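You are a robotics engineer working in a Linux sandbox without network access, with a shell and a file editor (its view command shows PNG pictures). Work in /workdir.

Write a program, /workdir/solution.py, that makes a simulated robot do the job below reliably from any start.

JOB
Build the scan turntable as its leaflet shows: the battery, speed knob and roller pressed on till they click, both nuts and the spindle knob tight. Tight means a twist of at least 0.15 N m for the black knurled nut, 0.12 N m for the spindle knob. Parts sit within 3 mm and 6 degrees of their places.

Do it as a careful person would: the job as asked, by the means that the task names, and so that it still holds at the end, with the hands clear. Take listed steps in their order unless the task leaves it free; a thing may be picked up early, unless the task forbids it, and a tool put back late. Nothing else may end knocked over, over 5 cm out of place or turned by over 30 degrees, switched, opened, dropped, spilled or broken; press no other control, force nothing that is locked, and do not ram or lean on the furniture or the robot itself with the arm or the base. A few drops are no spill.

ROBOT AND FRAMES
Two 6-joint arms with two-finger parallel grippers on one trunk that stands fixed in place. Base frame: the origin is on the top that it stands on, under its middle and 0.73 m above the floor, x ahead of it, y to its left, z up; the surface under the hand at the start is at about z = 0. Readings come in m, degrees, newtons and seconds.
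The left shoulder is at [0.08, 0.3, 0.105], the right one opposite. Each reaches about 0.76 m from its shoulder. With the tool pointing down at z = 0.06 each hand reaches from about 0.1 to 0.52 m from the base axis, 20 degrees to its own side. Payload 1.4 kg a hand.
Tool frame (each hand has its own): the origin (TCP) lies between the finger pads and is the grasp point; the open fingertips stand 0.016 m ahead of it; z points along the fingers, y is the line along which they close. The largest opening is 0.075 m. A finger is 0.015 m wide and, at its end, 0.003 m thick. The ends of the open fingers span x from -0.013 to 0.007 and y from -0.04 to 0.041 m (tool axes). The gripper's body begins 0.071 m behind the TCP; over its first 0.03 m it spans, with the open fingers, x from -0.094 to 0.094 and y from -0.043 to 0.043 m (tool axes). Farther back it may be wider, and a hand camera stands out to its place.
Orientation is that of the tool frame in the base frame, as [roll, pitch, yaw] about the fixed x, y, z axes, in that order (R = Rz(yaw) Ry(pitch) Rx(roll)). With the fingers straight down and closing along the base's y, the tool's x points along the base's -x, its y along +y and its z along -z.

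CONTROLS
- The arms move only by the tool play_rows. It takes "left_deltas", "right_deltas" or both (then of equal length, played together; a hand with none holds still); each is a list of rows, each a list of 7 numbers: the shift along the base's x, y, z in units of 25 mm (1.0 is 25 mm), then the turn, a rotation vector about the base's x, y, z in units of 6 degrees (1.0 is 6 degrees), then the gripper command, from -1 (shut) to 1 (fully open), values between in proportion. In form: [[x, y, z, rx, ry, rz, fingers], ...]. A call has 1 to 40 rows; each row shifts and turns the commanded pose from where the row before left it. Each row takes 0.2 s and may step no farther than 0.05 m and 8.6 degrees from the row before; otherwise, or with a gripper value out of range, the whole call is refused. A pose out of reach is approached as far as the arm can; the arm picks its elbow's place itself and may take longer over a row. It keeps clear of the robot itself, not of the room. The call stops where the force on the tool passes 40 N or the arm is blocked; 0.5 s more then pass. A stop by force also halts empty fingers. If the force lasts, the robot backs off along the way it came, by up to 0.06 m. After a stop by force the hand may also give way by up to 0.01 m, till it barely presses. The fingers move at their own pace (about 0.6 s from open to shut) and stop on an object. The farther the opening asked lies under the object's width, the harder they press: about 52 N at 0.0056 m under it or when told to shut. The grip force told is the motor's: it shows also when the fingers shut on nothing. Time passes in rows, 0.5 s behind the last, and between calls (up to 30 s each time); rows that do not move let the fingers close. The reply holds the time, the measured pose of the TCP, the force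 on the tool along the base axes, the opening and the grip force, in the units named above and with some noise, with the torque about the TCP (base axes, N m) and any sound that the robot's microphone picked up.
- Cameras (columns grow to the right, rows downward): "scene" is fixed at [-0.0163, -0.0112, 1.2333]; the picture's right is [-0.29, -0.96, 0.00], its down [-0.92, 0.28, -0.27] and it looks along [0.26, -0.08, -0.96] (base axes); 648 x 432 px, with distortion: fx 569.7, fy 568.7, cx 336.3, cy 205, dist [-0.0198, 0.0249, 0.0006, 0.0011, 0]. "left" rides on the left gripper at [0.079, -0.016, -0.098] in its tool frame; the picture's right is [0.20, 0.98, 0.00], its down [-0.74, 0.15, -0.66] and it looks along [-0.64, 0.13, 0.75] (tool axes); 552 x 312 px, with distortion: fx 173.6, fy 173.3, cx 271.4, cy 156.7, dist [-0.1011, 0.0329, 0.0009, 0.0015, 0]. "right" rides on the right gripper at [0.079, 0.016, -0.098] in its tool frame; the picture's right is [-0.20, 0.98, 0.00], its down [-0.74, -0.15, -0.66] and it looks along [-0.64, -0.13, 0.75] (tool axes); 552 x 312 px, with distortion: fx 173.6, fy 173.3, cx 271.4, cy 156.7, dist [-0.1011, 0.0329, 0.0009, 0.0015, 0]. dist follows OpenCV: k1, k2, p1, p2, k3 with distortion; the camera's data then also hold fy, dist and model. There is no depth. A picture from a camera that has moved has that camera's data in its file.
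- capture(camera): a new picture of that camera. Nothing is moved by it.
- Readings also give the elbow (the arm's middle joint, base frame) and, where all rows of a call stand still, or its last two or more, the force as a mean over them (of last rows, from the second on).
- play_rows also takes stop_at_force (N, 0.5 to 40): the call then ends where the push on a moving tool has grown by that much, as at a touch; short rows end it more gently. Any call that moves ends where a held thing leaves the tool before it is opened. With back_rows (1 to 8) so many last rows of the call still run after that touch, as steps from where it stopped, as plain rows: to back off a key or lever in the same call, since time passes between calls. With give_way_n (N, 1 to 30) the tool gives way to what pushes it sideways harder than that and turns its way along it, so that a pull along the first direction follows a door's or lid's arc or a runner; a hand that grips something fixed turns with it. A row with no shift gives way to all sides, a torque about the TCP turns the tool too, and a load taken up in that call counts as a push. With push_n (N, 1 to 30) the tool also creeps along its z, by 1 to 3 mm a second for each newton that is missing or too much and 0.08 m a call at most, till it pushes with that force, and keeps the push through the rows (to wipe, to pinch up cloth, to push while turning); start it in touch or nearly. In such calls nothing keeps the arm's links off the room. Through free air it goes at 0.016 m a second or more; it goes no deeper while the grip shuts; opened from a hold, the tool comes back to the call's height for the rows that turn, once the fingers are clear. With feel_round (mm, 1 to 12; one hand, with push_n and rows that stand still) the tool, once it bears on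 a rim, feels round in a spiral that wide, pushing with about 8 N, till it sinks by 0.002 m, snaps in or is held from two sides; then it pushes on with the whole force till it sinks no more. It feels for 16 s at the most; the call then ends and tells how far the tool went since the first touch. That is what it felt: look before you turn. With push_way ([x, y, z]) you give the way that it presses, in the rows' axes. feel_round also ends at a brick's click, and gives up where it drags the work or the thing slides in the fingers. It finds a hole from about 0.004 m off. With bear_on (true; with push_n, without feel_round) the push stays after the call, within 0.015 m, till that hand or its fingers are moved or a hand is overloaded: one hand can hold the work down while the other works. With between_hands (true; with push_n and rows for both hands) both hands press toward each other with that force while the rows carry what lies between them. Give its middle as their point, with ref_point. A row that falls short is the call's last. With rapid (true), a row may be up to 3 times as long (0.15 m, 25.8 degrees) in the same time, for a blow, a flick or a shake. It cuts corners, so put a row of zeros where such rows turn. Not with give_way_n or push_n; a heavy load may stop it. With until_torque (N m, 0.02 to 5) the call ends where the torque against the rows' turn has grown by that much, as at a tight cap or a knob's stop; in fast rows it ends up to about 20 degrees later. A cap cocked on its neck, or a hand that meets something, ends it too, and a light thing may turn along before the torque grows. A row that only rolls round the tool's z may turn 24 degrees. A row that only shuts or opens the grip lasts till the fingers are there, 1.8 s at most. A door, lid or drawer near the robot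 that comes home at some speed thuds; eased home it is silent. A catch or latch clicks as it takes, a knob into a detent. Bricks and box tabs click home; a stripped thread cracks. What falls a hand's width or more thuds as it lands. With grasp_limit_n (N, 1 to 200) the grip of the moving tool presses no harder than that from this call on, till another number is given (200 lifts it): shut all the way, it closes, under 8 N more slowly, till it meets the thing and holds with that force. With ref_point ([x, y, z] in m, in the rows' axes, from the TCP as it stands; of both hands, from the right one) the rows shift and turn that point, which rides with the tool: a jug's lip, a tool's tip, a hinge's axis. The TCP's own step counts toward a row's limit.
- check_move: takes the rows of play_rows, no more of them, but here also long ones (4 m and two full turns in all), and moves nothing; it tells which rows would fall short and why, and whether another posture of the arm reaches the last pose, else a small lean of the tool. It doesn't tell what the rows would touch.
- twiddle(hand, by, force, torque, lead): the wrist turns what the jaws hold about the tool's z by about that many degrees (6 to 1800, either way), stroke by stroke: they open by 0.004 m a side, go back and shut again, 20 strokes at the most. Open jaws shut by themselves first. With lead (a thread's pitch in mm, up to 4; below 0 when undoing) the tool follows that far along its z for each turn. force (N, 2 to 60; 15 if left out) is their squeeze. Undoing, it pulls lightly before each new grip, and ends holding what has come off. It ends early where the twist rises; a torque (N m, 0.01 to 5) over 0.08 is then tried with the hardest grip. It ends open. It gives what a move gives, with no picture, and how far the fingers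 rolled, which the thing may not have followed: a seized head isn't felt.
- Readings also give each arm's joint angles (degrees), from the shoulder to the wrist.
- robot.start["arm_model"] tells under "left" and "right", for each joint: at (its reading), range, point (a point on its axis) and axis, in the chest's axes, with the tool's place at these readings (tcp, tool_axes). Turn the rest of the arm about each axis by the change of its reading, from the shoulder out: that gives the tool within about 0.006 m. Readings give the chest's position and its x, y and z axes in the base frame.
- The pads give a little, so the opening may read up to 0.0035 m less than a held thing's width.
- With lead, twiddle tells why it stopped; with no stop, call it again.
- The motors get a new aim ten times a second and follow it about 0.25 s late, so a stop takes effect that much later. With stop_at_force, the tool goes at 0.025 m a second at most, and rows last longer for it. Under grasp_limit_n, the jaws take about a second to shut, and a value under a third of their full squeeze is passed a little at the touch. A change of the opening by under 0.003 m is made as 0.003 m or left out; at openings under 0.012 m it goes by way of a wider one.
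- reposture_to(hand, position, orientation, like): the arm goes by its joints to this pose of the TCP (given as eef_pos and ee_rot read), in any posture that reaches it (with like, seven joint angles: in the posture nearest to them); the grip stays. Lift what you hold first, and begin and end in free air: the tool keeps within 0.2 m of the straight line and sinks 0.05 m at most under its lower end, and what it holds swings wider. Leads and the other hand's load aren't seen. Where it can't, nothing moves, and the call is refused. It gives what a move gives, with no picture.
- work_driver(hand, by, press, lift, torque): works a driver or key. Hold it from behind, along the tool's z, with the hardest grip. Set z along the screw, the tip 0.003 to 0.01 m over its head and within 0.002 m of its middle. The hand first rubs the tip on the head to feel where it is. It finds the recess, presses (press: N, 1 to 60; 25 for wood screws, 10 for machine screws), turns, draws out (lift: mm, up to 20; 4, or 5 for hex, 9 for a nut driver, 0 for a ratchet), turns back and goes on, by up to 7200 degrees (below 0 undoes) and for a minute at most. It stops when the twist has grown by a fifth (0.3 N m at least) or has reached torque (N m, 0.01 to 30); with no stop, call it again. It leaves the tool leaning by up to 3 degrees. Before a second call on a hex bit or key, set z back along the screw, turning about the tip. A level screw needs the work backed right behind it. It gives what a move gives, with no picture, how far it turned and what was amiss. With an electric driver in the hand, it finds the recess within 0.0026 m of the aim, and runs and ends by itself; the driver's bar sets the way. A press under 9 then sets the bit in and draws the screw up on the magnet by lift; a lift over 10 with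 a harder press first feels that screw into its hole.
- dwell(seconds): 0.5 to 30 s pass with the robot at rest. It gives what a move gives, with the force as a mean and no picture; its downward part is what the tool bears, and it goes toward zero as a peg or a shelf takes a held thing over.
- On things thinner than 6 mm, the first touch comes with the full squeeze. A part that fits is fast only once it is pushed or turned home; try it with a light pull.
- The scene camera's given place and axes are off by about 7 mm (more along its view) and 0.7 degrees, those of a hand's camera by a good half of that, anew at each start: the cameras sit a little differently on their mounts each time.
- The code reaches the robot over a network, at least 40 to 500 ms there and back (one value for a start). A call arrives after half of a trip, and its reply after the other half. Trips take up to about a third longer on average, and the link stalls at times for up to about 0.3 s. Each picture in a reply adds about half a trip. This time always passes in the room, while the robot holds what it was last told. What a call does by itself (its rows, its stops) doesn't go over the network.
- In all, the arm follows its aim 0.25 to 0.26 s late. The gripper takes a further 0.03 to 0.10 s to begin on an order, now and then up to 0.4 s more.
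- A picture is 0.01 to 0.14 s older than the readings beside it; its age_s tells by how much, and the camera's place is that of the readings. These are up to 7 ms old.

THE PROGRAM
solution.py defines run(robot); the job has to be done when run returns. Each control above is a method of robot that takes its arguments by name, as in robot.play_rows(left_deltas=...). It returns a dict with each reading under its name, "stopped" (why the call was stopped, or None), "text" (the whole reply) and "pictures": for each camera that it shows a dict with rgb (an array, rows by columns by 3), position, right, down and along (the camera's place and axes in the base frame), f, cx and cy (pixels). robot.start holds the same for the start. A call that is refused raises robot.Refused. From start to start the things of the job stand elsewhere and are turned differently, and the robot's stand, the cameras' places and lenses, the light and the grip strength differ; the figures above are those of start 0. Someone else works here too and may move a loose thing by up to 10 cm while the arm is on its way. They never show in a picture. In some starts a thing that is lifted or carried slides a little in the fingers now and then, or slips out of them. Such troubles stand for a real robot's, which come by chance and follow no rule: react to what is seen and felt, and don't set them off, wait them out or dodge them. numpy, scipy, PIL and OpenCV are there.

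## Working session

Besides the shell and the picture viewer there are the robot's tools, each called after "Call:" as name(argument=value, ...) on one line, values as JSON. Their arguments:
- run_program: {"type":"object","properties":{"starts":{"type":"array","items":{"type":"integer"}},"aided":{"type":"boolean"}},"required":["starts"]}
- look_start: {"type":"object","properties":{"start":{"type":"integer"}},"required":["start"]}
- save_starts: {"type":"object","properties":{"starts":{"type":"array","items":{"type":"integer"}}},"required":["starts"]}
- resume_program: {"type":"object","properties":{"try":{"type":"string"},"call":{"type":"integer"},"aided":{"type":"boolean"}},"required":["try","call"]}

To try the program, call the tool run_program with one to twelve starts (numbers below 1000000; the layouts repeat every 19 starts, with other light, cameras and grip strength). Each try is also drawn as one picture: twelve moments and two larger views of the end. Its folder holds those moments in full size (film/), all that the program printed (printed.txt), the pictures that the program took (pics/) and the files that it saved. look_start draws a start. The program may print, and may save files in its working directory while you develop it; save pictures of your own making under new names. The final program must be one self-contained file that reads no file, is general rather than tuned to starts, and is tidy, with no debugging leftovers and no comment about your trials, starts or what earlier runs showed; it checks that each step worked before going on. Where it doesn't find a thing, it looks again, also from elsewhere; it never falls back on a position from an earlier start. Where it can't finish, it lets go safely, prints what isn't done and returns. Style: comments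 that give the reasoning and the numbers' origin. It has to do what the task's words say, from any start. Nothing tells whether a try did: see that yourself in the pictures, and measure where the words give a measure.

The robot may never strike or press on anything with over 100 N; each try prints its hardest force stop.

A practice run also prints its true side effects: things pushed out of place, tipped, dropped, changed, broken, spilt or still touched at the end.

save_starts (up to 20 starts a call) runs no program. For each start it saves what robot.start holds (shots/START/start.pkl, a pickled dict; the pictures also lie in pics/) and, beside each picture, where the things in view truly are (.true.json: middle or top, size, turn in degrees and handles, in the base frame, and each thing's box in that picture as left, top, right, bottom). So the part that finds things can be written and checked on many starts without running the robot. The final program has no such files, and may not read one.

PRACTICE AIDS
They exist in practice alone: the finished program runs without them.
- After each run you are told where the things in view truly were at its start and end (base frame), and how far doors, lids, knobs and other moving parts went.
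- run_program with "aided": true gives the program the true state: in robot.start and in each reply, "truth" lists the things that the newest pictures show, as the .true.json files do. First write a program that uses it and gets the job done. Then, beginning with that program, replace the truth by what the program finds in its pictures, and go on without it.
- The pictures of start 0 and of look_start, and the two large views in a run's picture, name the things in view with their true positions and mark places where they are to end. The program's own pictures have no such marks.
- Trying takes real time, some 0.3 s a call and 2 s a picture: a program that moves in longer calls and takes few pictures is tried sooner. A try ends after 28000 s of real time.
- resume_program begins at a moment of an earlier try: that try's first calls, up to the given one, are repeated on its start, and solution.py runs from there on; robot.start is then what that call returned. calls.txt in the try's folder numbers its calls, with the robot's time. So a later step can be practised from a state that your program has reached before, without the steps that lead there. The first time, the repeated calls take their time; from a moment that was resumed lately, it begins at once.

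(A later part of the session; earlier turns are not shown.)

```bash
cd /workdir/dev && cat t72.py && python t72.py 036_start42 255 380 2>&1 | cut -c1-220 | head -150
```

```text
import sys, re
from lib import *
R = rec(sys.argv[1]); a,b=int(sys.argv[2]),int(sys.argv[3])
for i,(name,kw,reply,t) in enumerate(R['log']):
    if not a<=i+1<=b: continue
    if name=='check_move':
        k=list(kw)[0]; print(i+1,'check',k,len(kw[k]),reply['text'][:500].replace('\n',' / '))
    elif name=='play_rows':
        side='left' if 'left_deltas' in kw else 'right'
        print(i+1,side,len(kw[side+'_deltas']),reply[side+'_joint angles'],reply[side+'_eef_pos'],reply[side+'_opening'],'OOR' if 'out of reach' in reply['text'] else '',reply['stopped'] or '', reply.get('heard') or '')
    else: print(i+1,name,kw if name=='capture' else '')
255 right 1 [22.9, 25.4, 0.0, 88.6, 62.5, 75.7, -67.0] [0.4086, -0.1512, 0.0528] 0.0286   
256 right 6 [22.9, 24.7, 0.0, 82.0, 70.4, 75.7, -67.0] [0.4069, -0.1518, 0.086] 0.0286   
257 capture {'camera': 'right'}
258 right 22 [-70.0, -9.9, 0.0, 74.6, 80.4, 90.3, 0.2] [0.1527, -0.5556, 0.3017] 0.0286   
259 capture {'camera': 'scene'}
260 check left_deltas 33 every row is in reach
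261 left 20 [5.2, 31.8, 0.0, 69.4, 43.2, 70.9, -59.3] [0.5907, 0.2331, 0.1298] 0.0546   
262 capture {'camera': 'left'}
263 check right_deltas 33 every row is in reach
264 left 20 [-70.1, -10.0, 0.0, 75.1, 80.2, 89.8, -0.2] [0.1531, 0.5555, 0.2998] 0.0546   
265 right 23 [72.5, -4.3, 0.0, 120.2, 76.0, 95.6, -18.3] [0.1359, -0.1591, 0.0909] 0.0286   
266 capture {'camera': 'right'}
267 check right_deltas 33 every row is in reach
268 right 25 [-73.9, -3.0, 0.0, 121.0, 76.2, 90.7, 15.0] [0.1109, -0.4418, 0.0839] 0.0286   
269 capture {'camera': 'right'}
270 check right_deltas 33 every row is in reach
271 right 17 [-81.0, -33.4, 0.0, 133.9, 72.5, 59.0, -103.3] [0.1343, -0.456, 0.1044] 0.0286   
272 capture {'camera': 'right'}
273 check right_deltas 33 every row is in reach
274 right 30 [76.7, 35.2, 0.0, 61.2, 64.8, 72.8, 1.6] [0.1159, 0.155, 0.1184] 0.0286   
275 capture {'camera': 'right'}
276 check right_deltas 33 every row is in reach
277 right 20 [-7.9, -25.8, 0.0, 132.8, 75.9, 92.4, -38.9] [0.1648, -0.3493, 0.0913] 0.0286   
278 capture {'camera': 'right'}
279 check right_deltas 29 right hand would fall short: row 9, 10, 11, 12, 13, 14, 15, 16, 17, 18, 19, 20, 21, 22, 23, 24, 25, 26, 27, 28, 29 (row 9: the arm would meet the robot's body; short by 0.002 m and 5.0 degrees; 
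280 check right_deltas 29 right hand would fall short: row 9, 10, 11, 12, 13, 14, 15, 16, 17, 18, 19, 20, 21, 22, 23, 24, 25, 26, 27, 28, 29 (row 9: the arm would meet the robot's body; short by 0.004 m and 5.0 degrees; 
281 check right_deltas 29 right hand would fall short: row 7, 8, 9, 10, 11, 12, 13, 14, 15, 16, 17, 18, 19, 20, 21, 22, 23, 24, 25, 26, 27, 28, 29 (row 7: the arm would meet the robot's body; short by 0.003 m and 7.0 deg
282 check right_deltas 29 right hand would fall short: row 8, 9, 10, 11, 12, 13, 14, 15, 16, 17, 18, 19, 22, 23, 27 (row 8: the arm would meet the robot's body; short by 0.003 m and 5.0 degrees; another posture of the ar
283 check right_deltas 29 right hand would fall short: row 9, 10, 11, 12, 13, 14, 15, 16, 17, 18, 19, 20, 21, 22, 23, 24, 25, 26, 27, 28, 29 (row 9: the arm would meet the robot's body; short by 0.002 m and 5.0 degrees; 
284 check right_deltas 29 right hand would fall short: row 7, 8, 9, 10, 11, 12, 13, 14, 15, 16, 17, 18, 19, 20, 21, 22, 23, 24, 25, 26, 27, 28, 29 (row 7: the arm would meet the robot's body; short by 0.003 m and 4.0 deg
285 check right_deltas 29 right hand would fall short: row 20, 24, 25, 27, 28, 29 (row 20: the arm would meet the robot's body; short by 0.008 m and 0.0 degrees; no clear posture reaches the last pose from here; it does 
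286 check right_deltas 29 right hand would fall short: row 10, 11, 12, 13, 14, 15, 16, 17, 18, 19, 20, 21, 22, 23, 24, 25, 26, 27, 28, 29 (row 10: the arm would meet the robot's body; short by 0.006 m and 6.0 degrees; an
287 check right_deltas 29 right hand would fall short: row 8, 9, 10, 11, 12, 13, 14, 15, 16, 17, 18, 19, 22, 23, 27 (row 8: the arm would meet the robot's body; short by 0.003 m and 4.0 degrees; no clear posture reaches 
288 check right_deltas 29 right hand would fall short: row 6, 7, 8, 9, 10, 11, 12, 13, 14, 15, 16, 17, 18, 19, 20, 21, 22, 23, 24, 25, 26, 27, 28, 29 (row 6: the arm would meet the robot's body; short by 0.003 m and 6.0 
289 check right_deltas 29 right hand would fall short: row 23, 24, 27, 28 (row 23: the arm would meet the robot's body; short by 0.008 m and 0.0 degrees; another posture of the arm reaches the last pose)
290 check right_deltas 29 right hand would fall short: row 20, 23, 24, 25, 26, 27, 28, 29 (row 20: the arm would meet the robot's body; short by 0.008 m and 0.0 degrees; no clear posture reaches the last pose from here; 
291 check right_deltas 29 right hand would fall short: row 12, 13, 14, 15, 16, 17, 18, 19, 20, 21, 22, 23, 24, 25, 26, 27, 28, 29 (row 12: the arm would meet the robot's body; short by 0.002 m and 4.0 degrees; another po
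292 check right_deltas 29 right hand would fall short: row 28 (row 28: the arm would meet the robot's body; short by 0.014 m and 0.0 degrees; another posture of the arm reaches the last pose)
293 check right_deltas 29 right hand would fall short: row 13, 14, 15, 16, 17, 18, 19, 20, 21, 22, 23, 24, 25, 26, 27, 28, 29 (row 13: the arm would meet the robot's body; short by 0.006 m and 5.0 degrees; another postur
294 check right_deltas 29 right hand would fall short: row 6, 7, 8, 9, 10, 11, 12, 13, 14, 15, 16, 17, 18, 19, 22, 23, 27 (row 6: the arm would meet the robot's body; short by 0.002 m and 3.0 degrees; another posture of 
295 check right_deltas 29 right hand would fall short: row 7, 8, 9, 10, 11, 12, 13, 14, 15, 16, 17, 18, 19, 22, 23, 27 (row 7: the arm would meet the robot's body; short by 0.003 m and 4.0 degrees; another posture of the
296 check right_deltas 29 right hand would fall short: row 6, 7, 8, 9, 10, 11, 12, 13, 14, 15, 16, 17, 18, 19, 20, 21, 22, 23, 24, 25, 26, 27, 28, 29 (row 6: the arm would meet the robot's body; short by 0.004 m and 8.0 
297 check right_deltas 29 right hand would fall short: row 7, 8, 9, 10, 11, 12, 13, 14, 15, 16, 17, 18, 19, 20, 21, 22, 23, 24, 25, 26, 27, 28, 29 (row 7: the arm would meet the robot's body; short by 0.002 m and 3.0 deg
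298 check right_deltas 29 right hand would fall short: row 20, 24, 25, 28, 29 (row 20: the arm would meet the robot's body; short by 0.005 m and 0.0 degrees; another posture of the arm reaches the last pose)
299 check right_deltas 29 right hand would fall short: row 20, 23, 24, 27, 28 (row 20: the arm would meet the robot's body; short by 0.004 m and 0.0 degrees; no clear posture reaches the last pose from here; it does with
300 check right_deltas 29 right hand would fall short: row 19, 20, 23, 27 (row 19: the arm would meet the robot's body; short by 0.005 m and 0.0 degrees; no clear posture reaches the last pose from here; it does with the
301 check right_deltas 29 right hand would fall short: row 20, 22, 23, 24, 28 (row 20: the arm would meet the robot's body; short by 0.014 m and 0.0 degrees; no clear posture reaches the last pose from here; it does with
302 check right_deltas 29 right hand would fall short: row 7, 8, 9, 10, 11, 12, 13, 14, 15, 16, 17, 18, 19, 20, 21, 22, 23, 24, 25, 26, 27, 28, 29 (row 7: the arm would meet the robot's body; short by 0.002 m and 5.0 deg
303 check right_deltas 30 right hand would fall short: row 20, 21, 22, 23, 24, 25, 26, 27, 28, 29, 30 (row 20: the arm would meet the robot's body; short by 0.004 m and 0.0 degrees; no clear posture reaches the last pose
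304 check right_deltas 29 right hand would fall short: row 6, 7, 8, 9, 10, 11, 12, 13, 14, 15, 16, 17, 18, 19, 22, 23, 27 (row 6: the arm would meet the robot's body; short by 0.004 m and 7.0 degrees; no clear posture re
305 check right_deltas 30 right hand would fall short: row 21, 25, 26, 29, 30 (row 21: the arm would meet the robot's body; short by 0.005 m and 0.0 degrees; no clear posture reaches the last pose from here; it does with
306 check right_deltas 29 right hand would fall short: row 5, 6, 7, 8, 9, 10, 11, 12, 13, 14, 15, 16, 17, 18, 19, 20, 21, 22, 23, 24, 25, 26, 27, 28, 29 (row 5: the arm would meet the robot's body; short by 0.003 m and 4
307 check right_deltas 31 right hand would fall short: row 7, 8, 9, 10, 11, 12, 13, 14, 15, 16, 17, 20, 21, 24, 25, 29 (row 7: the arm would meet the robot's body; short by 0.002 m and 4.0 degrees; another posture of the
308 check right_deltas 30 right hand would fall short: row 21, 22, 24, 25, 26, 28, 29, 30 (row 21: the arm would meet the robot's body; short by 0.012 m and 0.0 degrees; no clear posture reaches the last pose from here; 
309 check right_deltas 29 right hand would fall short: row 5, 6, 7, 8, 9, 10, 11, 12, 13, 14, 15, 16, 17, 18, 19, 20, 21, 22, 23, 24, 25, 26, 27, 28, 29 (row 5: the arm would meet the robot's body; short by 0.004 m and 6
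310 check right_deltas 30 right hand would fall short: row 8, 9, 10, 11, 12, 13, 14, 15, 16, 17, 19, 20, 23, 24, 28 (row 8: the arm would meet the robot's body; short by 0.003 m and 4.0 degrees; no clear posture reaches 
311 check right_deltas 30 right hand would fall short: row 20, 21, 23, 24, 28 (row 20: the arm would meet the robot's body; short by 0.011 m and 0.0 degrees; no clear posture reaches the last pose from here; it does with
312 check right_deltas 29 right hand would fall short: row 6, 7, 8, 9, 10, 11, 12, 13, 14, 15, 16, 17, 18, 19, 22, 23, 27 (row 6: the arm would meet the robot's body; short by 0.003 m and 6.0 degrees; no clear posture re
313 check right_deltas 29 right hand would fall short: row 19, 20, 23 (row 19: the arm would meet the robot's body; short by 0.009 m and 0.0 degrees; no clear posture reaches the last pose from here; it does with the too
314 check right_deltas 29 right hand would fall short: row 6, 7, 8, 9, 10, 11, 12, 13, 14, 15, 16, 17, 18, 19, 22, 23, 27 (row 6: the arm would meet the robot's body; short by 0.003 m and 4.0 degrees; no clear posture re
315 check right_deltas 29 right hand would fall short: row 18, 19, 20, 24 (row 18: the arm would meet the robot's body; short by 0.005 m and 0.0 degrees; no clear posture reaches the last pose from here; it does with the
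316 check right_deltas 30 right hand would fall short: row 20, 21, 22, 23, 24, 25, 26, 27, 28, 29, 30 (row 20: the arm would meet the robot's body; short by 0.006 m and 0.0 degrees; no clear posture reaches the last pose
317 check right_deltas 29 right hand would fall short: row 5, 6, 7, 8, 9, 10, 11, 12, 13, 14, 15, 16, 17, 18, 19, 20, 21, 22, 23, 24, 25, 26, 27, 28, 29 (row 5: the arm would meet the robot's body; short by 0.005 m and 8
318 check right_deltas 31 right hand would fall short: row 7, 8, 9, 10, 11, 12, 13, 14, 15, 16, 17, 20, 21, 24, 25, 29 (row 7: the arm would meet the robot's body; short by 0.003 m and 5.0 degrees; no clear posture reach
319 check right_deltas 30 right hand would fall short: row 21, 22, 24, 25, 26, 28, 29, 30 (row 21: the arm would meet the robot's body; short by 0.012 m and 0.0 degrees; no clear posture reaches the last pose from here; 
320 check right_deltas 29 right hand would fall short: row 14, 15, 16, 17, 18, 19, 20, 21, 22, 23, 24, 25, 26, 27, 28, 29 (row 14: the arm would meet the robot's body; short by 0.004 m and 4.0 degrees; no clear posture r
321 check right_deltas 28 right hand would fall short: row 3, 4, 5, 6, 7, 8, 9, 10, 11, 12, 13, 14, 15, 16, 17, 18, 19, 20, 21, 22, 23, 24, 25, 26, 27, 28 (row 3: the arm would meet the robot's body; short by 0.003 m and
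322 check right_deltas 31 right hand would fall short: row 5, 6, 7, 8, 9, 10, 11, 12, 13, 14, 15, 16, 17, 18, 19, 20, 21, 22, 23, 24, 25, 26, 27, 28, 29, 30, 31 (row 5: the arm would meet the robot's body; short by 0.006
323 check right_deltas 31 right hand would fall short: row 20, 21, 22, 24, 25, 29 (row 20: the arm would meet the robot's body; short by 0.013 m and 0.0 degrees; no clear posture reaches the last pose from here; it does 
324 check right_deltas 29 right hand would fall short: row 5, 6, 7, 8, 9, 10, 11, 12, 13, 14, 15, 16, 17, 18, 19, 22, 23, 27 (row 5: the arm would meet the robot's body; short by 0.003 m and 3.0 degrees; no clear posture
325 check right_deltas 29 right hand would fall short: row 18, 19, 20, 24 (row 18: the arm would meet the robot's body; short by 0.016 m and 1.0 degrees; no clear posture reaches the last pose from here; it does with the
326 check right_deltas 29 right hand would fall short: row 5, 6, 7, 8, 9, 10, 11, 12, 13, 14, 15, 16, 17, 18, 19, 22, 23, 27 (row 5: the arm would meet the robot's body; short by 0.003 m and 5.0 degrees; no clear posture
327 check right_deltas 30 right hand would fall short: row 5, 6, 7, 8, 9, 10, 11, 12, 13, 14, 15, 16, 17, 18, 19, 20, 21, 22, 23, 24, 25, 26, 27, 28, 29, 30 (row 5: the arm would meet the robot's body; short by 0.007 m a
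328 check right_deltas 32 right hand would fall short: row 7, 8, 9, 10, 11, 12, 13, 14, 15, 16, 17, 19, 21, 22, 25, 26, 30 (row 7: the arm would meet the robot's body; short by 0.003 m and 4.0 degrees; no clear posture r
329 check right_deltas 30 right hand would fall short: row 20, 21, 22, 23, 24, 25, 26, 27, 28, 29, 30 (row 20: the arm would meet the robot's body; short by 0.008 m and 0.0 degrees; no clear posture reaches the last pose
330 check right_deltas 31 right hand would fall short: row 16, 20, 21, 22, 25, 26 (row 16: the arm would meet the robot's body; short by 0.003 m and 1.0 degrees; no clear posture reaches the last pose from here; it does 
331 check right_deltas 33 right hand would fall short: row 6, 7, 8, 9, 10, 11, 12, 13, 14, 15, 16, 17, 19, 22, 23, 26, 27, 31 (row 6: the arm would meet the robot's body; short by 0.003 m and 4.0 degrees; no clear postur
332 check right_deltas 30 right hand would fall short: row 20, 21, 24, 25 (row 20: the arm would meet the robot's body; short by 0.013 m and 0.0 degrees; no clear posture reaches the last pose from here; it does with the
333 check right_deltas 30 right hand would fall short: row 20, 21, 22, 23, 24, 25, 26, 27, 28, 29, 30 (row 20: the arm would meet the robot's body; short by 0.003 m and 0.0 degrees; no clear posture reaches the last pose
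334 check right_deltas 31 right hand would fall short: row 6, 7, 8, 9, 10, 11, 12, 13, 14, 15, 16, 17, 20, 21, 24, 25, 29 (row 6: the arm would meet the robot's body; short by 0.004 m and 6.0 degrees; no clear posture re
335 check right_deltas 31 right hand would fall short: row 5, 6, 7, 8, 9, 10, 11, 12, 13, 14, 15, 16, 17, 18, 19, 20, 21, 22, 23, 24, 25, 26, 27, 28, 29, 30, 31 (row 5: the arm would meet the robot's body; short by 0.007
336 check right_deltas 31 right hand would fall short: row 6, 7, 8, 9, 10, 11, 12, 13, 14, 15, 16, 17, 20, 21, 24, 25, 29 (row 6: the arm would meet the robot's body; short by 0.004 m and 4.0 degrees; no clear posture re
337 check right_deltas 30 right hand would fall short: row 19, 20, 21, 25 (row 19: the arm would meet the robot's body; short by 0.011 m and 0.0 degrees; no clear posture reaches the last pose from here; it does with the
338 check right_deltas 29 right hand would fall short: row 5, 6, 7, 8, 9, 10, 11, 12, 13, 14, 15, 16, 17, 18, 19, 22, 23, 27 (row 5: the arm would meet the robot's body; short by 0.005 m and 8.0 degrees; no clear posture
339 check right_deltas 29 right hand would fall short: row 9, 10, 11, 12, 13, 14, 15, 16, 17, 18, 19, 20, 21, 22, 23, 24, 25, 26, 27, 28, 29 (row 9: the arm would meet the robot's body; short by 0.002 m and 5.0 degrees; 
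340 check right_deltas 29 right hand would fall short: row 9, 10, 11, 12, 13, 14, 15, 16, 17, 18, 19, 20, 21, 22, 23, 24, 25, 26, 27, 28, 29 (row 9: the arm would meet the robot's body; short by 0.004 m and 5.0 degrees; 
341 check right_deltas 29 right hand would fall short: row 7, 8, 9, 10, 11, 12, 13, 14, 15, 16, 17, 18, 19, 20, 21, 22, 23, 24, 25, 26, 27, 28, 29 (row 7: the arm would meet the robot's body; short by 0.003 m and 7.0 deg
342 check right_deltas 29 right hand would fall short: row 8, 9, 10, 11, 12, 13, 14, 15, 16, 17, 18, 22 (row 8: the arm would meet the robot's body; short by 0.003 m and 5.0 degrees; another posture of the arm reaches th
343 check right_deltas 29 right hand would fall short: row 9, 10, 11, 12, 13, 14, 15, 16, 17, 18, 19, 20, 21, 22, 23, 24, 25, 26, 27, 28, 29 (row 9: the arm would meet the robot's body; short by 0.002 m and 5.0 degrees; 
344 check right_deltas 29 right hand would fall short: row 7, 8, 9, 10, 11, 12, 13, 14, 15, 16, 17, 18, 19, 20, 21, 22, 23, 24, 25, 26, 27, 28, 29 (row 7: the arm would meet the robot's body; short by 0.003 m and 4.0 deg
345 check right_deltas 29 right hand would fall short: row 29 (row 29: the arm would meet the robot's body; short by 0.003 m and 0.0 degrees; no clear posture reaches the last pose from here; it does with the tool turned
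346 check right_deltas 29 right hand would fall short: row 10, 11, 12, 13, 14, 15, 16, 17, 18, 19, 20, 21, 22, 23, 24, 25, 26, 27, 28, 29 (row 10: the arm would meet the robot's body; short by 0.006 m and 6.0 degrees; an
347 check right_deltas 29 right hand would fall short: row 8, 9, 10, 11, 12, 13, 14, 15, 16, 17, 18, 20, 22, 26 (row 8: the arm would meet the robot's body; short by 0.003 m and 4.0 degrees; another posture of the arm re
348 check right_deltas 29 right hand would fall short: row 6, 7, 8, 9, 10, 11, 12, 13, 14, 15, 16, 17, 18, 19, 20, 21, 22, 23, 24, 25, 26, 27, 28, 29 (row 6: the arm would meet the robot's body; short by 0.003 m and 6.0 
349 check right_deltas 29 right hand would fall short: row 24, 26, 27, 28, 29 (row 24: the arm would meet the robot's body; short by 0.004 m and 0.0 degrees; no clear posture reaches the last pose from here; it does with
350 check right_deltas 29 right hand would fall short: row 22, 23, 24, 25, 26, 27, 28, 29 (row 22: the arm would meet the robot's body; short by 0.006 m and 0.0 degrees; no clear posture reaches the last pose from here; 
351 check right_deltas 29 right hand would fall short: row 12, 13, 14, 15, 16, 17, 18, 19, 20, 21, 22, 23, 24, 25, 26, 27, 28, 29 (row 12: the arm would meet the robot's body; short by 0.002 m and 4.0 degrees; another po
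352 check right_deltas 29 every row is in reach
353 right 8 [35.2, -6.2, 0.0, 132.3, 84.1, 104.2, -22.7] [0.1532, -0.3043, 0.0924] 0.0356   
354 capture {'camera': 'right'}
355 right 2 [35.1, -5.6, 0.0, 133.9, 82.5, 104.5, -22.7] [0.1511, -0.3068, 0.0857] 0.0356   
356 right 9 [35.6, -1.5, 0.0, 138.6, 75.9, 105.7, -24.1] [0.1492, -0.3125, 0.0598] 0.0356   
357 right 6 [36.2, 0.7, 0.0, 137.8, 75.4, 105.6, -23.8] [0.1522, -0.3092, 0.0572] 0.0356   
358 right 6 [37.0, 1.0, 0.0, 137.4, 75.3, 105.6, -23.4] [0.1541, -0.3062, 0.0571] 0.0356   
359 right 6 [37.1, 1.4, 0.0, 137.0, 75.1, 105.5, -23.3] [0.1555, -0.3044, 0.0564] 0.0356   
360 capture {'camera': 'right'}
361 right 1 [37.1, 1.4, 0.0, 137.2, 75.0, 105.5, -23.5] [0.155, -0.3049, 0.0562] 0.0165   
362 right 5 [36.9, -1.7, 0.0, 134.7, 80.2, 105.9, -23.8] [0.156, -0.3061, 0.0759] 0.0165   
363 capture {'camera': 'right'}
364 right 40 [36.6, -9.4, 0.0, 130.6, 86.7, 105.9, -24.1] [0.1575, -0.3058, 0.1063] 0.0165 OOR  
365 right 3 [37.2, -1.8, 0.0, 135.0, 80.3, 105.5, -23.3] [0.1535, -0.3059, 0.0755] 0.0165   
366 right 5 [37.1, -5.6, 0.0, 131.4, 86.9, 105.6, -23.3] [0.1529, -0.3068, 0.1018] 0.0165 OOR  
367 right 40 [-25.7, -35.1, 0.0, 127.2, 88.0, 81.8, 12.6] [0.1392, -0.3012, 0.1347] 0.0165 OOR  
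368 right 36 [38.0, -6.5, 0.0, 132.7, 87.1, 107.5, -21.9] [0.1511, -0.3122, 0.1033] 0.0165   
369 right 2 [38.5, -8.1, 0.0, 134.1, 86.8, 108.6, -21.2] [0.1488, -0.3165, 0.1026] 0.0165   
370 right 40 [-25.7, -36.8, 0.0, 127.4, 87.1, 84.1, 13.0] [0.1386, -0.3082, 0.1341] 0.0165 OOR  
371 right 36 [39.1, -6.1, 0.0, 133.6, 87.4, 109.0, -20.2] [0.1493, -0.3158, 0.1042] 0.0165   
372 right 2 [39.8, -5.5, 0.0, 134.3, 87.4, 109.8, -19.2] [0.148, -0.3176, 0.1036] 0.0165   
373 right 39 [-24.4, -36.4, 0.0, 127.8, 86.7, 83.4, 14.6] [0.141, -0.3035, 0.1322] 0.0165 OOR  
374 right 32 [30.8, -63.4, 0.0, 123.9, 87.2, 105.6, -25.0] [0.1407, -0.325, 0.1813] 0.0165 OOR  
375 right 3 [27.7, -62.4, 0.0, 122.6, 87.8, 104.5, -27.0] [0.139, -0.3271, 0.1854] 0.0165   
376 right 33 [-26.7, -30.5, 0.0, 128.2, 87.0, 81.7, 11.9] [0.1413, -0.3041, 0.1261] 0.0165 OOR  
377 right 24 [22.6, -65.4, 0.0, 123.8, 87.2, 102.6, -32.2] [0.1352, -0.3327, 0.183] 0.0165   
378 right 5 [18.4, -66.3, 0.0, 123.4, 86.9, 101.1, -35.8] [0.1338, -0.3358, 0.1859] 0.0165   
379 right 33 [-25.1, -37.6, 0.0, 127.3, 87.1, 84.4, 13.4] [0.1385, -0.3076, 0.135] 0.0165 OOR  
380 right 24 [4.3, -65.9, 0.0, 123.2, 86.9, 92.9, -46.8] [0.1307, -0.3353, 0.1848] 0.0165   
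```

```bash
cd /workdir/dev && cat src/f_arm.py src/e_kin.py
```

```text
# ---------------------------------------------------------------------------
# Driving an arm.
# ---------------------------------------------------------------------------

WIDEST = 0.075
PINCH = np.array([1, 0, 11]) * MM  # The middle of the pads' ends, 5 mm behind the fingertips.
# Friction keeps each joint this far behind its command (measured by reversing small steps).
SLACK = np.radians([0.25, 0.6, 0.5, 0.55, 0.43, 0.38])
# N m per radian that a joint is held off its command (from the readings while pressing on the base).
STIFFNESS = np.array([80, 80, 80, 10, 10, 10])
# Swung outward and raised, an arm is out of the other's way and of the scene camera's view.
PARKED = np.radians([-70, -10, 75, 80, 90, 0])
LINK_RADIUS = 0.04
ROW_UNITS = np.repeat([25 * MM, 6 * DEG], 3)
ROW_GRAIN = np.repeat([0.1 * MM, 0.01 * DEG], 3)  # The robot rounds each row so; unheeded, that adds up to centimetres.
# With the elbow bent less than this, the hand strays centimetres from its readings unless the elbow moves slowly.
STRAIGHT = 42 * DEG
OUT_OF_REACH = 'out of reach'


class Arm:
    """Joint angles are those that the motors read.  `motors` turns them into the poses in which the
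    robot reads and is commanded, `link` into true poses, as calibration has found them."""

    def __init__(self, robot, side):
        self.robot, self.side = robot, side
        self.link = self.motors = Linkage(robot.start['arm_model'][side], np.array(robot.start['chest position']))
        self.sounds = ''         # All that has been heard since this was last emptied.
        self.read(robot.start)
        self.mount = self.told_mount = inverse(self.tool) @ View(robot.start['pictures'][side]).told
        self.take_stand()
        self.bias = np.zeros(6)  # What it takes beyond the slack to bring the joints to their goal.
        self.span = WIDEST       # The opening that is asked for.

    def take_stand(self):
        """At first and after each stop, the robot's command is where the arm stands."""
        self.command = self.motors.forward(self.joints)  # The rows only ever shift it.
        self.aim = self.joints   # The same as motor angles.
        self.goal = self.joints  # What the joints should read by now.
        self.lag = np.zeros(6)   # The way in which each joint last moved.

    def read(self, reply):
        value = lambda name: np.array(reply[f'{self.side}_{name}'], float)
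        self.joints = np.radians(value('joint angles'))[JOINTS]
        self.sharpen(pose(value('eef_pos'), Rotation.from_euler('xyz', value('ee_rot'), degrees=True).as_matrix()))
        self.force, self.torque, self.opening = value('wrist_force'), value('ft_torque'), float(value('opening'))
        self.sounds += str(reply.get('heard') or '')

    def sharpen(self, told):
        """The joint angles are rounded more coarsely than the tool's pose."""
        finer = self.motors.inverse(told)
        if np.all(np.abs(finer - self.joints) < 10 * DEG):
            self.joints = finer

    @property
    def tool(self):
        return self.link.forward(self.joints)

    @property
    def sent(self):
        """Where the tool was last sent."""
        return self.link.forward(self.goal)

    @property
    def held_up(self):
        """How far the tool stands above where it was sent: a measure of how hard it presses."""
        return self.tool[2, 3] - self.sent[2, 3]

    def pieces(self, with_hand):
        """Convex pieces that cover the arm, with the plate that it stands on."""
        tool, points, _ = self.link.frames(self.joints)
        foot, ball = points[0] * [1, 1, 0], Ball(1.4 * LINK_RADIUS / MM, 0, 'dark').surface(0.02)
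        ends = [*points[1:5 if with_hand else 4]]
        links = [np.vstack([a + ball, b + ball]) for a, b in zip(ends, ends[1:])]
        hand = [carry(tool, piece) for piece in hand_pieces(self.opening)]
        return [foot + block((-40, 40), (-104, 104), (0, 4))] + links + hand * with_hand

    def reaches(self, joints, margin=3 * DEG):
        return self.link.room(joints) > margin

    def bend(self, joints):
        """The elbow's angle, as it reads or as the true pose of the tool needs it, whichever is less."""
        return np.minimum(joints, np.nan_to_num(self.motors.inverse(self.link.forward(joints))))[..., 2]

    def course(self, aims, pace):
        """Motor angles for the rows that lead through these aims, `pace` times as long as they may be.
        A fast move ends softly, or the arm would swing in the next picture."""
        course = [self.aim]
        for aim in aims:
            ends = self.motors.forward(np.linspace(course[-1], aim, 9))
            steps = 8 * gap(ends[1:], ends[:-1])
            count = max(length(steps[:, :3]).max() / 0.046, length(steps[:, 3:]).max() / (8.2 * DEG),
                        np.abs(aim - course[-1]).max() / (9 * DEG)) / pace
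            course += list(np.linspace(course[-1], aim, max(1, int(np.ceil(count))) + 1)[1:])
        counts = 1 + np.abs(np.diff(np.minimum(self.bend(np.array(course)), STRAIGHT))) // (1.5 * DEG)
        course[1:] = [aim for a, b, count in zip(course, course[1:], counts) for aim in np.linspace(a, b, int(count) + 1)[1:]]
        while np.abs(course[-1] - course[-2])[:4].max() > 2 * DEG:
            course.insert(-1, (course[-2] + course[-1]) / 2)
        return np.array(course[1:])

    def rows(self, course, span):
        """A row for each of these motor angles, and the command after them."""
        rows, command = [], self.command
        for tool in self.motors.forward(course):
            step = np.round(gap(tool, command) / ROW_GRAIN) * ROW_GRAIN
            command = nudged(command, step)
            rows.append([*map(float, step / ROW_UNITS), 2 * span / WIDEST - 1])
        return rows, command

    def admits(self, joints, span, margin=10 * MM):
        """Asks the robot whether it would let the hand come down into this posture, and this far to
        each side on the way, or finds that too near its body."""
        sides = margin * np.array([[1, 0, 0], [0, 1, 0], [-1, 0, 0], [0, -1, 0]])
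        stages = [self.lifted(joints, height) for height in (0.12, 0.08, 0.05, 0)]
        near = self.link.inverse(shifted(self.link.forward(np.array(stages))[:, None], sides)).reshape(-1, 6)
        course = np.vstack([np.linspace(self.aim, stages[0], 18)[1:], near[self.reaches(near) & (near[:, 2] > 20 * DEG)]])
        return 'fall short' not in self.robot.check_move(**{f'{self.side}_deltas': self.rows(course, span)[0]})['text']

    def drive(self, aims, pace, **options):
        """Gives why the robot stopped short of the last of these motor angles, or None."""
        rows, command = self.rows(self.course(aims, pace), self.span)
        for first in range(0, len(rows), 40):
            reply = self.robot.play_rows(**{f'{self.side}_deltas': rows[first:first + 40]}, **options)
            self.read(reply)
            if reply['stopped'] or OUT_OF_REACH in reply['text']:
                self.take_stand()
                return reply['stopped'] or OUT_OF_REACH
        self.command, self.aim = command, aims[-1]
        return None

    def attempt(self, path, pace=0.3, **options):
        """Moves through these joint angles, commanding each joint ahead by its slack.  Gives why
        the robot stopped short, or None."""
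        path, aims = np.atleast_2d(path), []
        if not np.all(self.reaches(path, -3 * DEG)):
            raise Setback(f'the {self.side} arm cannot reach there')
        for goal in path:
            self.lag = np.where(np.abs(goal - self.goal) > 0.06 * DEG, np.sign(goal - self.goal), self.lag)
            self.goal = goal
            aims.append(goal + self.bias + SLACK * self.lag)
        return self.drive(aims, pace, **options)

    def follow(self, path, pace=0.3):
        way = np.vstack([self.goal, path])
        stop = self.attempt(path, pace)
        if stop == OUT_OF_REACH:  # Too near the robot's body, where only the way back is sure to be free.
            self.attempt(way[np.argmin(from_line(self.joints[None], way[:-1], way[1:]))::-1], pace)
        if stop:
            raise Setback(stop)

    def slide(self, *tools, step=8 * MM, pace=0.3):
        """Moves the tool in straight lines through these poses, by at most `step` a row.  At the end
        of the arm's reach, the way is cut short where it would stretch the elbow."""
        way = [self.sent]
        for tool in tools:
            run = gap(tool, way[-1])
            count = 1 + int(max(length(run[:3]), 0.1 * length(run[3:])) / step)
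            way += list(nudged(way[-1], np.linspace(0, 1, count + 1)[1:, None] * run))
        path = self.link.inverse(np.array(way[1:]))
        self.follow(np.vstack([path[:-1][path[:-1, 2] > 15 * DEG], path[-1]]), pace)

    def rise(self, height):
        """Goes straight up from where the tool stands, as far as the arm can."""
        path = self.link.inverse(raised(self.tool, np.linspace(0, height, 2 + int(height / (8 * MM)))))
        path = path[np.logical_and.accumulate(self.reaches(path, 0) & (path[:, 2] > 15 * DEG))]
        stop = len(path) and self.attempt(path)
        if stop and stop != OUT_OF_REACH:
            raise Setback(stop)

    def pressing(self, joints, point, force):
        """The goals with which these postures press straight down on a point that the tool bears on.  A
        goal straight below it would also push sideways, as the wrist is so much softer than the arm."""
        goals = joints - force * self.link.jacobian(joints, point[None])[..., 2, :] / STIFFNESS
        return np.clip(goals, self.link.low + 2 * DEG, self.link.high - 2 * DEG)

    def push(self, point, force):
        self.follow([self.pressing(self.joints, point, force)] * 3, 0.2)

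    def softness(self, point):
        """How far below a point that the tool sticks on the command must lie, for each newton."""
        rates = self.link.jacobian(self.joints, point[None])[:3]
        return 1 / np.linalg.inv(rates / STIFFNESS @ rates.T)[2, 2]

    def relax(self):
        """Takes the pressure off what the tool bears on."""
        self.goal, self.lag = self.joints, np.zeros(6)
        self.follow(self.goal)

    def set_fingers(self, span):
        self.span = float(np.clip(span, 0, WIDEST))
        self.follow(self.goal)

    def learn(self):
        """In free air, takes what the joints lack of their goal into the bias.  Each move scatters by
        0.2 degrees in every joint, so misses of that size count only half; friction explains 1.6 at most."""
        miss = self.goal - self.joints
        self.bias = np.clip(self.bias + miss - 0.5 * np.clip(miss, -0.4 * DEG, 0.4 * DEG), -1.6 * DEG, 1.6 * DEG)

    def dip(self, tool, drop):
        """Lowers the tool into a pose from `drop` above it.  Friction makes small corrections jump; but after
        a little swing to the side every joint comes the same way each time, so that the miss repeats."""
        over = raised(tool, max(drop, self.sent[2, 3] - tool[2, 3]))
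        side = 2 * MM * self.link.frames(self.joints)[2][1]
        self.slide(raised(self.sent, over[2, 3] - self.sent[2, 3]), shifted(over, side), over, tool, step=6 * MM)

    def land(self, tool, drift):
        """Dips the open fingers till they are in this pose, allowing for the `drift` so far.  Gives the new drift."""
        for _ in range(4):
            self.dip(shifted(tool, -drift), 10 * MM)
            miss = (self.tool - tool)[:3] @ np.r_[PINCH, 1]
            drift = np.clip(drift + 0.7 * miss, -10 * MM, 10 * MM)
            note('land', miss=miss, drift=drift, bend=self.bend(self.joints))  # DEV
            if length(miss[:2]) < 1.5 * MM and abs(miss[2]) < 2 * MM:
                break
        return drift

    def look(self):
        """A picture from the hand, with the fingers masked."""
        for _ in range(3):  # A picture is older than its readings, so the arm must have come to rest.
            before, view = self.tool, View(self.robot.capture(camera=self.side)['pictures'][self.side])
            self.sharpen(view.told @ inverse(self.told_mount))
            if length(gap(self.tool, before)[:3]) < 2 * MM:
                break
        view.arm, view.joints, view.pose = self, self.joints, self.tool @ self.mount
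        for piece in hand_pieces(self.opening):
            view.blank(carry(self.tool, piece), 3)
        return view

    def clearances(self, terrain, joints, opening, load=np.zeros((0, 3))):
        """For each of a stack of postures, the room around each of the balls that fill the hand
        (its tips first) and the arm's links, and around the points of a load."""
        tool, points, _ = self.link.frames(joints)
        hand = np.vstack([finger_balls(opening), body_balls(self.mount[:3, 3]), np.c_[load, np.zeros(len(load))]])
        middles = carry(tool, hand[:, :3])
        # The robot halts a hand 30 to 70 mm from the middle of its own upper arm, so room there counts half.
        own = (np.minimum(from_line(middles, points[..., 1, :], points[..., 2, :]),
                          from_line(middles, points[..., 1, :], points[..., 0, :] * [1, 1, 0])) - hand[:, 3] - 0.025) / 2
        shares = [(1, 0.7)] + [(2, share) for share in np.linspace(0, 1, 6)] + [(3, 1)]
        links = np.stack([points[..., i, :] * (1 - s) + points[..., i + 1, :] * s for i, s in shares], -2)
        return np.concatenate([np.minimum(terrain.distance(middles) - hand[:, 3], own),
                               terrain.distance(links) - LINK_RADIUS], -1)

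    def lifted(self, joints, height):
        """The posture with the TCP straight above at this height; the tool leans outward if it has to."""
        tool = self.link.forward(joints)
        if tool[2, 3] >= height:
            return joints
        outward = -self.link.frames(joints)[2][1]
        tools = pose([*tool[:2, 3], height], turn(np.radians(np.arange(0, 76, 3))[:, None] * outward) @ tool[:3, :3])
        options = self.link.inverse(tools)
        options = options[self.reaches(options, 1 * DEG)]
        options = options[self.bend(options) > STRAIGHT - 4 * DEG] if len(options) else options
        return options[0] if len(options) else joints

    def route(self, terrain, goal, load=np.zeros((0, 3)), floor=0.0, margin=0.018):
        """Joint angles of a clear way to a goal: up to `floor` at least, across and down, as low as will
        do.  Near its ends a way may be as tight as they are.  Gives the way and how much room it lacks."""
        best = None
        for height in np.r_[floor, np.arange(max(floor, 0.03) + 0.02, 0.28, 0.03)]:
            sides = []
            for end in self.goal, goal:
                low = self.link.forward(end)[2, 3]
                sides.append([end] + [self.lifted(end, z) for z in np.arange(height, low + 0.005, -0.03)[::-1]])
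            way = np.array(sides[0] + sides[1][::-1])
            fine = np.vstack([np.linspace(a, b, 2 + int(np.abs(b - a).max() / (1.5 * DEG))) for a, b in zip(way, way[1:])])
            clear = self.clearances(terrain, fine, self.span or self.opening, load)
            points = self.link.forward(fine)[:, :3, 3]
            needed = np.min([clear[i] - 2 * MM + 0.2 * length(points - points[i])[:, None] for i in (0, -1)], 0)
            lack = (np.minimum(needed, margin) - clear).max()
            if best is None or lack < best[1] - MM:
                best = way[1:], lack
            if lack <= 2 * MM:
                break
        return best

    def vantages(self, terrain, target, distances, margin, slants=(20,)):
        """Clear postures in which the camera sees a point from these distances, `slants` degrees off
        the tool's z (at 39 the fingers are in the way).  Gives them and the cameras' poses."""
        grid = np.meshgrid(np.arange(0, 360, 15), np.arange(-20, 61, 10), (-20, 0, 20), slants, distances)
        yaw, tilt, bank, slant, distance = (axis.ravel() for axis in grid)
        rotation = about(2, yaw * DEG) @ about(1, -tilt * DEG) @ about(0, bank * DEG) @ TOOL_DOWN
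        sight = distance[:, None] * np.c_[-np.sin(slant * DEG), 0 * slant, np.cos(slant * DEG)] + self.mount[:3, 3]
        joints = self.link.inverse(pose(target - (rotation @ sight[..., None])[..., 0], rotation))
        joints = joints[self.reaches(joints, 6 * DEG)]
        if len(joints):
            joints = joints[(self.clearances(terrain, joints, WIDEST).min(1) > margin) & (self.bend(joints) > STRAIGHT + 5 * DEG)]
        return joints, self.link.forward(joints) @ self.mount if len(joints) else np.zeros((0, 4, 4))


# ---------------------------------------------------------------------------
# An arm's geometry.
# ---------------------------------------------------------------------------

JOINTS = [0, 1, 3, 4, 5, 6]  # The readings' third joint is a fixed dummy.
TOOL_DOWN = np.diag([-1.0, 1.0, -1.0])


class Linkage:
    """Joint angles to tool pose and back.  The arm swings about an upright axis, pitches about
    three parallel ones, and ends in two wrist axes that cross, so there is a closed form."""

    def __init__(self, model, chest):
        self.stand, self.zero = np.eye(4), np.radians(model['at'])[JOINTS]
        self.low, self.high = np.radians(model['range'])[JOINTS].T
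        self.points = np.array(model['point'])[JOINTS] + chest
        self.axes = unit(np.array(model['axis'])[JOINTS])
        left, _, right = np.linalg.svd(np.array(model['tool_axes']).T)
        self.tool = pose(np.add(model['tcp'], chest), left @ right)
        # Restate it all for the posture in which the arm points ahead and the tool straight down.
        square = self.zero * [0, 1, 1, 1, 0, 0] + [0, 0, 0, 0, np.pi / 2, 0]
        pointing = self.forward(square)[:3, 2]
        square[3] += np.arctan2(pointing[0], -pointing[2])
        self.tool, self.points, axes = self.frames(square)
        self.zero, self.axes = square, np.round(axes)
        self.points[:, 1] = self.points[0, 1]
        self.points[4] = self.points[5] = [*self.points[5, :2], self.points[4, 2]]

    def amended(self, offsets, stand, longer):
        """The same arm with offsets in its joints, standing elsewhere, and with its tool shifted."""
        out = copy.copy(self)
        out.zero, out.stand, out.tool = self.zero - offsets, stand, self.tool @ pose(longer)
        return out

    def frames(self, q):
        """The tool's pose, and a point on and the direction of each joint's axis."""
        spins = turn((q - self.zero)[..., None] * self.axes)
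        t, points, axes = self.stand, [], []
        for i, (point, axis) in enumerate(zip(self.points, self.axes)):
            t = t @ pose(point - spins[..., i, :, :] @ point, spins[..., i, :, :])
            points.append(carry(t, point[None])[..., 0, :])
            axes.append(t[..., :3, :3] @ axis)
        return t @ self.tool, np.stack(points, -2), np.stack(axes, -2)

    def forward(self, q):
        return self.frames(q)[0]

    def jacobian(self, q, point=None):
        """Step of the tool (about the TCP or a given point) for each joint's turn."""
        tool, points, axes = self.frames(q)
        point = tool[..., None, :3, 3] if point is None else point
        return np.swapaxes(np.concatenate([np.cross(axes, point - points), axes], -1), -1, -2)

    def inverse(self, tool):
        """Joint angles with the elbow up; not a number where the arm is too short."""
        motion = inverse(self.stand) @ tool @ inverse(self.tool)
        wrist = carry(motion, self.points[4:5])[..., 0, :] - self.points[0] * [1, 1, 0]
        swing = np.arctan2(wrist[..., 1], wrist[..., 0])
        rest = about(2, -swing) @ motion[..., :3, :3]  # = Ry(pitch) Rx(tip) Rz(roll)
        pitch = np.arctan2(rest[..., 0, 2], rest[..., 2, 2])
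        tip = -np.arcsin(np.clip(rest[..., 1, 2], -1, 1))
        roll = np.arctan2(rest[..., 1, 0], rest[..., 1, 1])
        # In the arm's plane a point is x - iz, so that a pitch multiplies it by exp(i pitch).
        shoulder, elbow, fist, cross = (p[0] - 1j * p[2] for p in self.points[1:5])
        upper, fore = elbow - shoulder, fist - elbow
        goal = (self.points[0, 0] + length(wrist[..., :2]) - 1j * wrist[..., 2]
                - (cross - fist) * np.exp(1j * pitch) - shoulder)
        cosine = (np.abs(goal) ** 2 - abs(upper) ** 2 - abs(fore) ** 2) / (2 * abs(upper) * abs(fore))
        bend = np.arccos(np.where(np.abs(cosine) < 1, cosine, np.nan)) - np.angle(fore / upper)
        with np.errstate(invalid='ignore'):
            lift = np.angle(goal / (upper + fore * np.exp(1j * bend)))
        turns = np.stack([swing, lift, bend, pitch - lift - bend, tip, roll], -1)
        return self.zero + turns * self.axes.sum(1)

    def room(self, q):
        """Angle to the nearest end of a joint's range."""
        return np.nan_to_num(np.minimum(q - self.low, self.high - q).min(-1), nan=-1)


# A finger's cross-sections in the tool frame, from its tip back, as measured in the hand camera's
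# pictures (mm): z; far and near x; inner and outer y, counted from the gripping face.
FINGER = np.array([[14, -3.5, 6.8, 0, 2.7], [9, -8.6, 7.6, 0.1, 3.2], [-3, -19.3, 7.6, 0.3, 5.2],
                   [-16, -29.1, 8.4, 0.6, 7.2], [-37, -46.8, 9, 1.6, 15.4], [-57, -57, 8.8, 1.8, 23.6],
                   [-87, -62, 9, 2, 26]]) * MM


def finger_corners(side, opening):
    """Corners of the sections of the finger on the -y or +y side."""
    return np.array([[[x, side * (opening / 2 + y), s[0]] for x in s[1:3] for y in s[3:5]] for s in FINGER])


class FingerOutline:
    """The dark fingers' outline as their own camera sees it; it can be fitted like a shape."""

    def __init__(self, opening):
        self.rows = []
        for side in -1, 1:
            corners = finger_corners(side, opening)
            line = np.vstack([corners[5::-1, 3], corners[:1, 2], corners[:5, 0]])
            self.rows += [line_edge(a, b, side, 2 * MM) for a, b in zip(line, line[1:])]

    def edges(self, eye):
        return np.vstack(self.rows)


def block(*ranges):
    """Corners of a box, from its ranges of x, y and z in mm."""
    return np.array(list(itertools.product(*ranges))) * MM


def hand_pieces(opening):
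    """Convex pieces of the gripper, as points in the tool frame."""
    pieces = [block((-94, 14), (-48, 48), (-101, -66)), block((-80, -8), (-36, 36), (-200, -101))]
    for side in (-1, 1):
        corners = finger_corners(side, opening)
        pieces += [corners[i:i + 2].reshape(-1, 3) for i in range(len(corners) - 1)]
    return pieces


def finger_balls(opening):
    """Balls (x, y, z, radius in the tool frame) that fill the fingers, from the tips back."""
    balls = []
    for z in np.array([14.7, 11, 7, 2, -3, -9, -15, -22, -30, -39, -49, -60, -74]) * MM:
        far, near, inner, outer = (np.interp(-z, -FINGER[:, 0], column) for column in FINGER.T[1:])
        radius = max(outer - inner, 2.6 * MM) / 2
        for x in np.linspace(far + radius, near - radius, 5):
            balls += [[x, side * (opening / 2 + inner + radius), z, radius] for side in (-1, 1)]
    return np.array(balls)


def body_balls(camera):
    """The same for the gripper's body, the wrist, and the camera on its stalk."""
    balls = [[x, y, -84, 19] for x in np.linspace(-76, -4, 5) for y in (-30, -10, 10, 30)]
    balls += [[-44, 0, z, 38] for z in (-125, -160)] + [[x, 0, -108, 13] for x in (25, 45)]
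    return np.vstack([np.array(balls) * MM, [*(camera + np.array([4, 0, -5]) * MM), 21 * MM]])


class Terrain:
    """Heights of what stands on the table, for telling how far points are from all of it."""
    CELL = 2 * MM
    CORNER, CELLS = np.array([-0.2, -0.9]), np.array([550, 900])
    RANGES = np.array([0, 1, 2, 3, 4, 6, 8, 11, 14, 18, 23, 29, 36, 46])  # In cells.

    def __init__(self, pieces):
        """Each convex piece counts as solid from its highest point down."""
        heights = np.zeros(self.CELLS, np.float32)
        for piece in sorted(pieces, key=lambda points: points[:, 2].max()):
            cv2.fillConvexPoly(heights, cv2.convexHull(self.cells(piece)[:, ::-1].copy()), float(piece[:, 2].max()))
        layers = [heights]
        for step in np.diff(self.RANGES):
            layers.append(cv2.dilate(layers[-1], cv2.getStructuringElement(cv2.MORPH_ELLIPSE, (2 * step + 1,) * 2)))
        self.highest = np.stack(layers, -1)  # The highest top within each range.
        self.beside = (np.r_[0, (self.RANGES[1:] + self.RANGES[:-1]) / 2] * self.CELL).astype(np.float32)

    def cells(self, points):
        return np.clip((points[..., :2] - self.CORNER) / self.CELL + 0.5, 0, self.CELLS - 1).astype(np.int32)

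    def distance(self, points):
        """Distance of each point from the nearest thing or the table, up to 82 mm."""
        cells = self.cells(points)
        over = np.maximum(points[..., 2:].astype(np.float32) - self.highest[cells[..., 0], cells[..., 1]], 0)
        return np.minimum(np.sqrt((over * over + self.beside ** 2).min(-1)), self.beside[-1])

    def is_bare(self, point, radius):
        """Whether nothing stands within this radius of a point on the table."""
        return self.highest[(*self.cells(point), np.searchsorted(self.beside, min(radius, self.beside[-1])))] == 0
```

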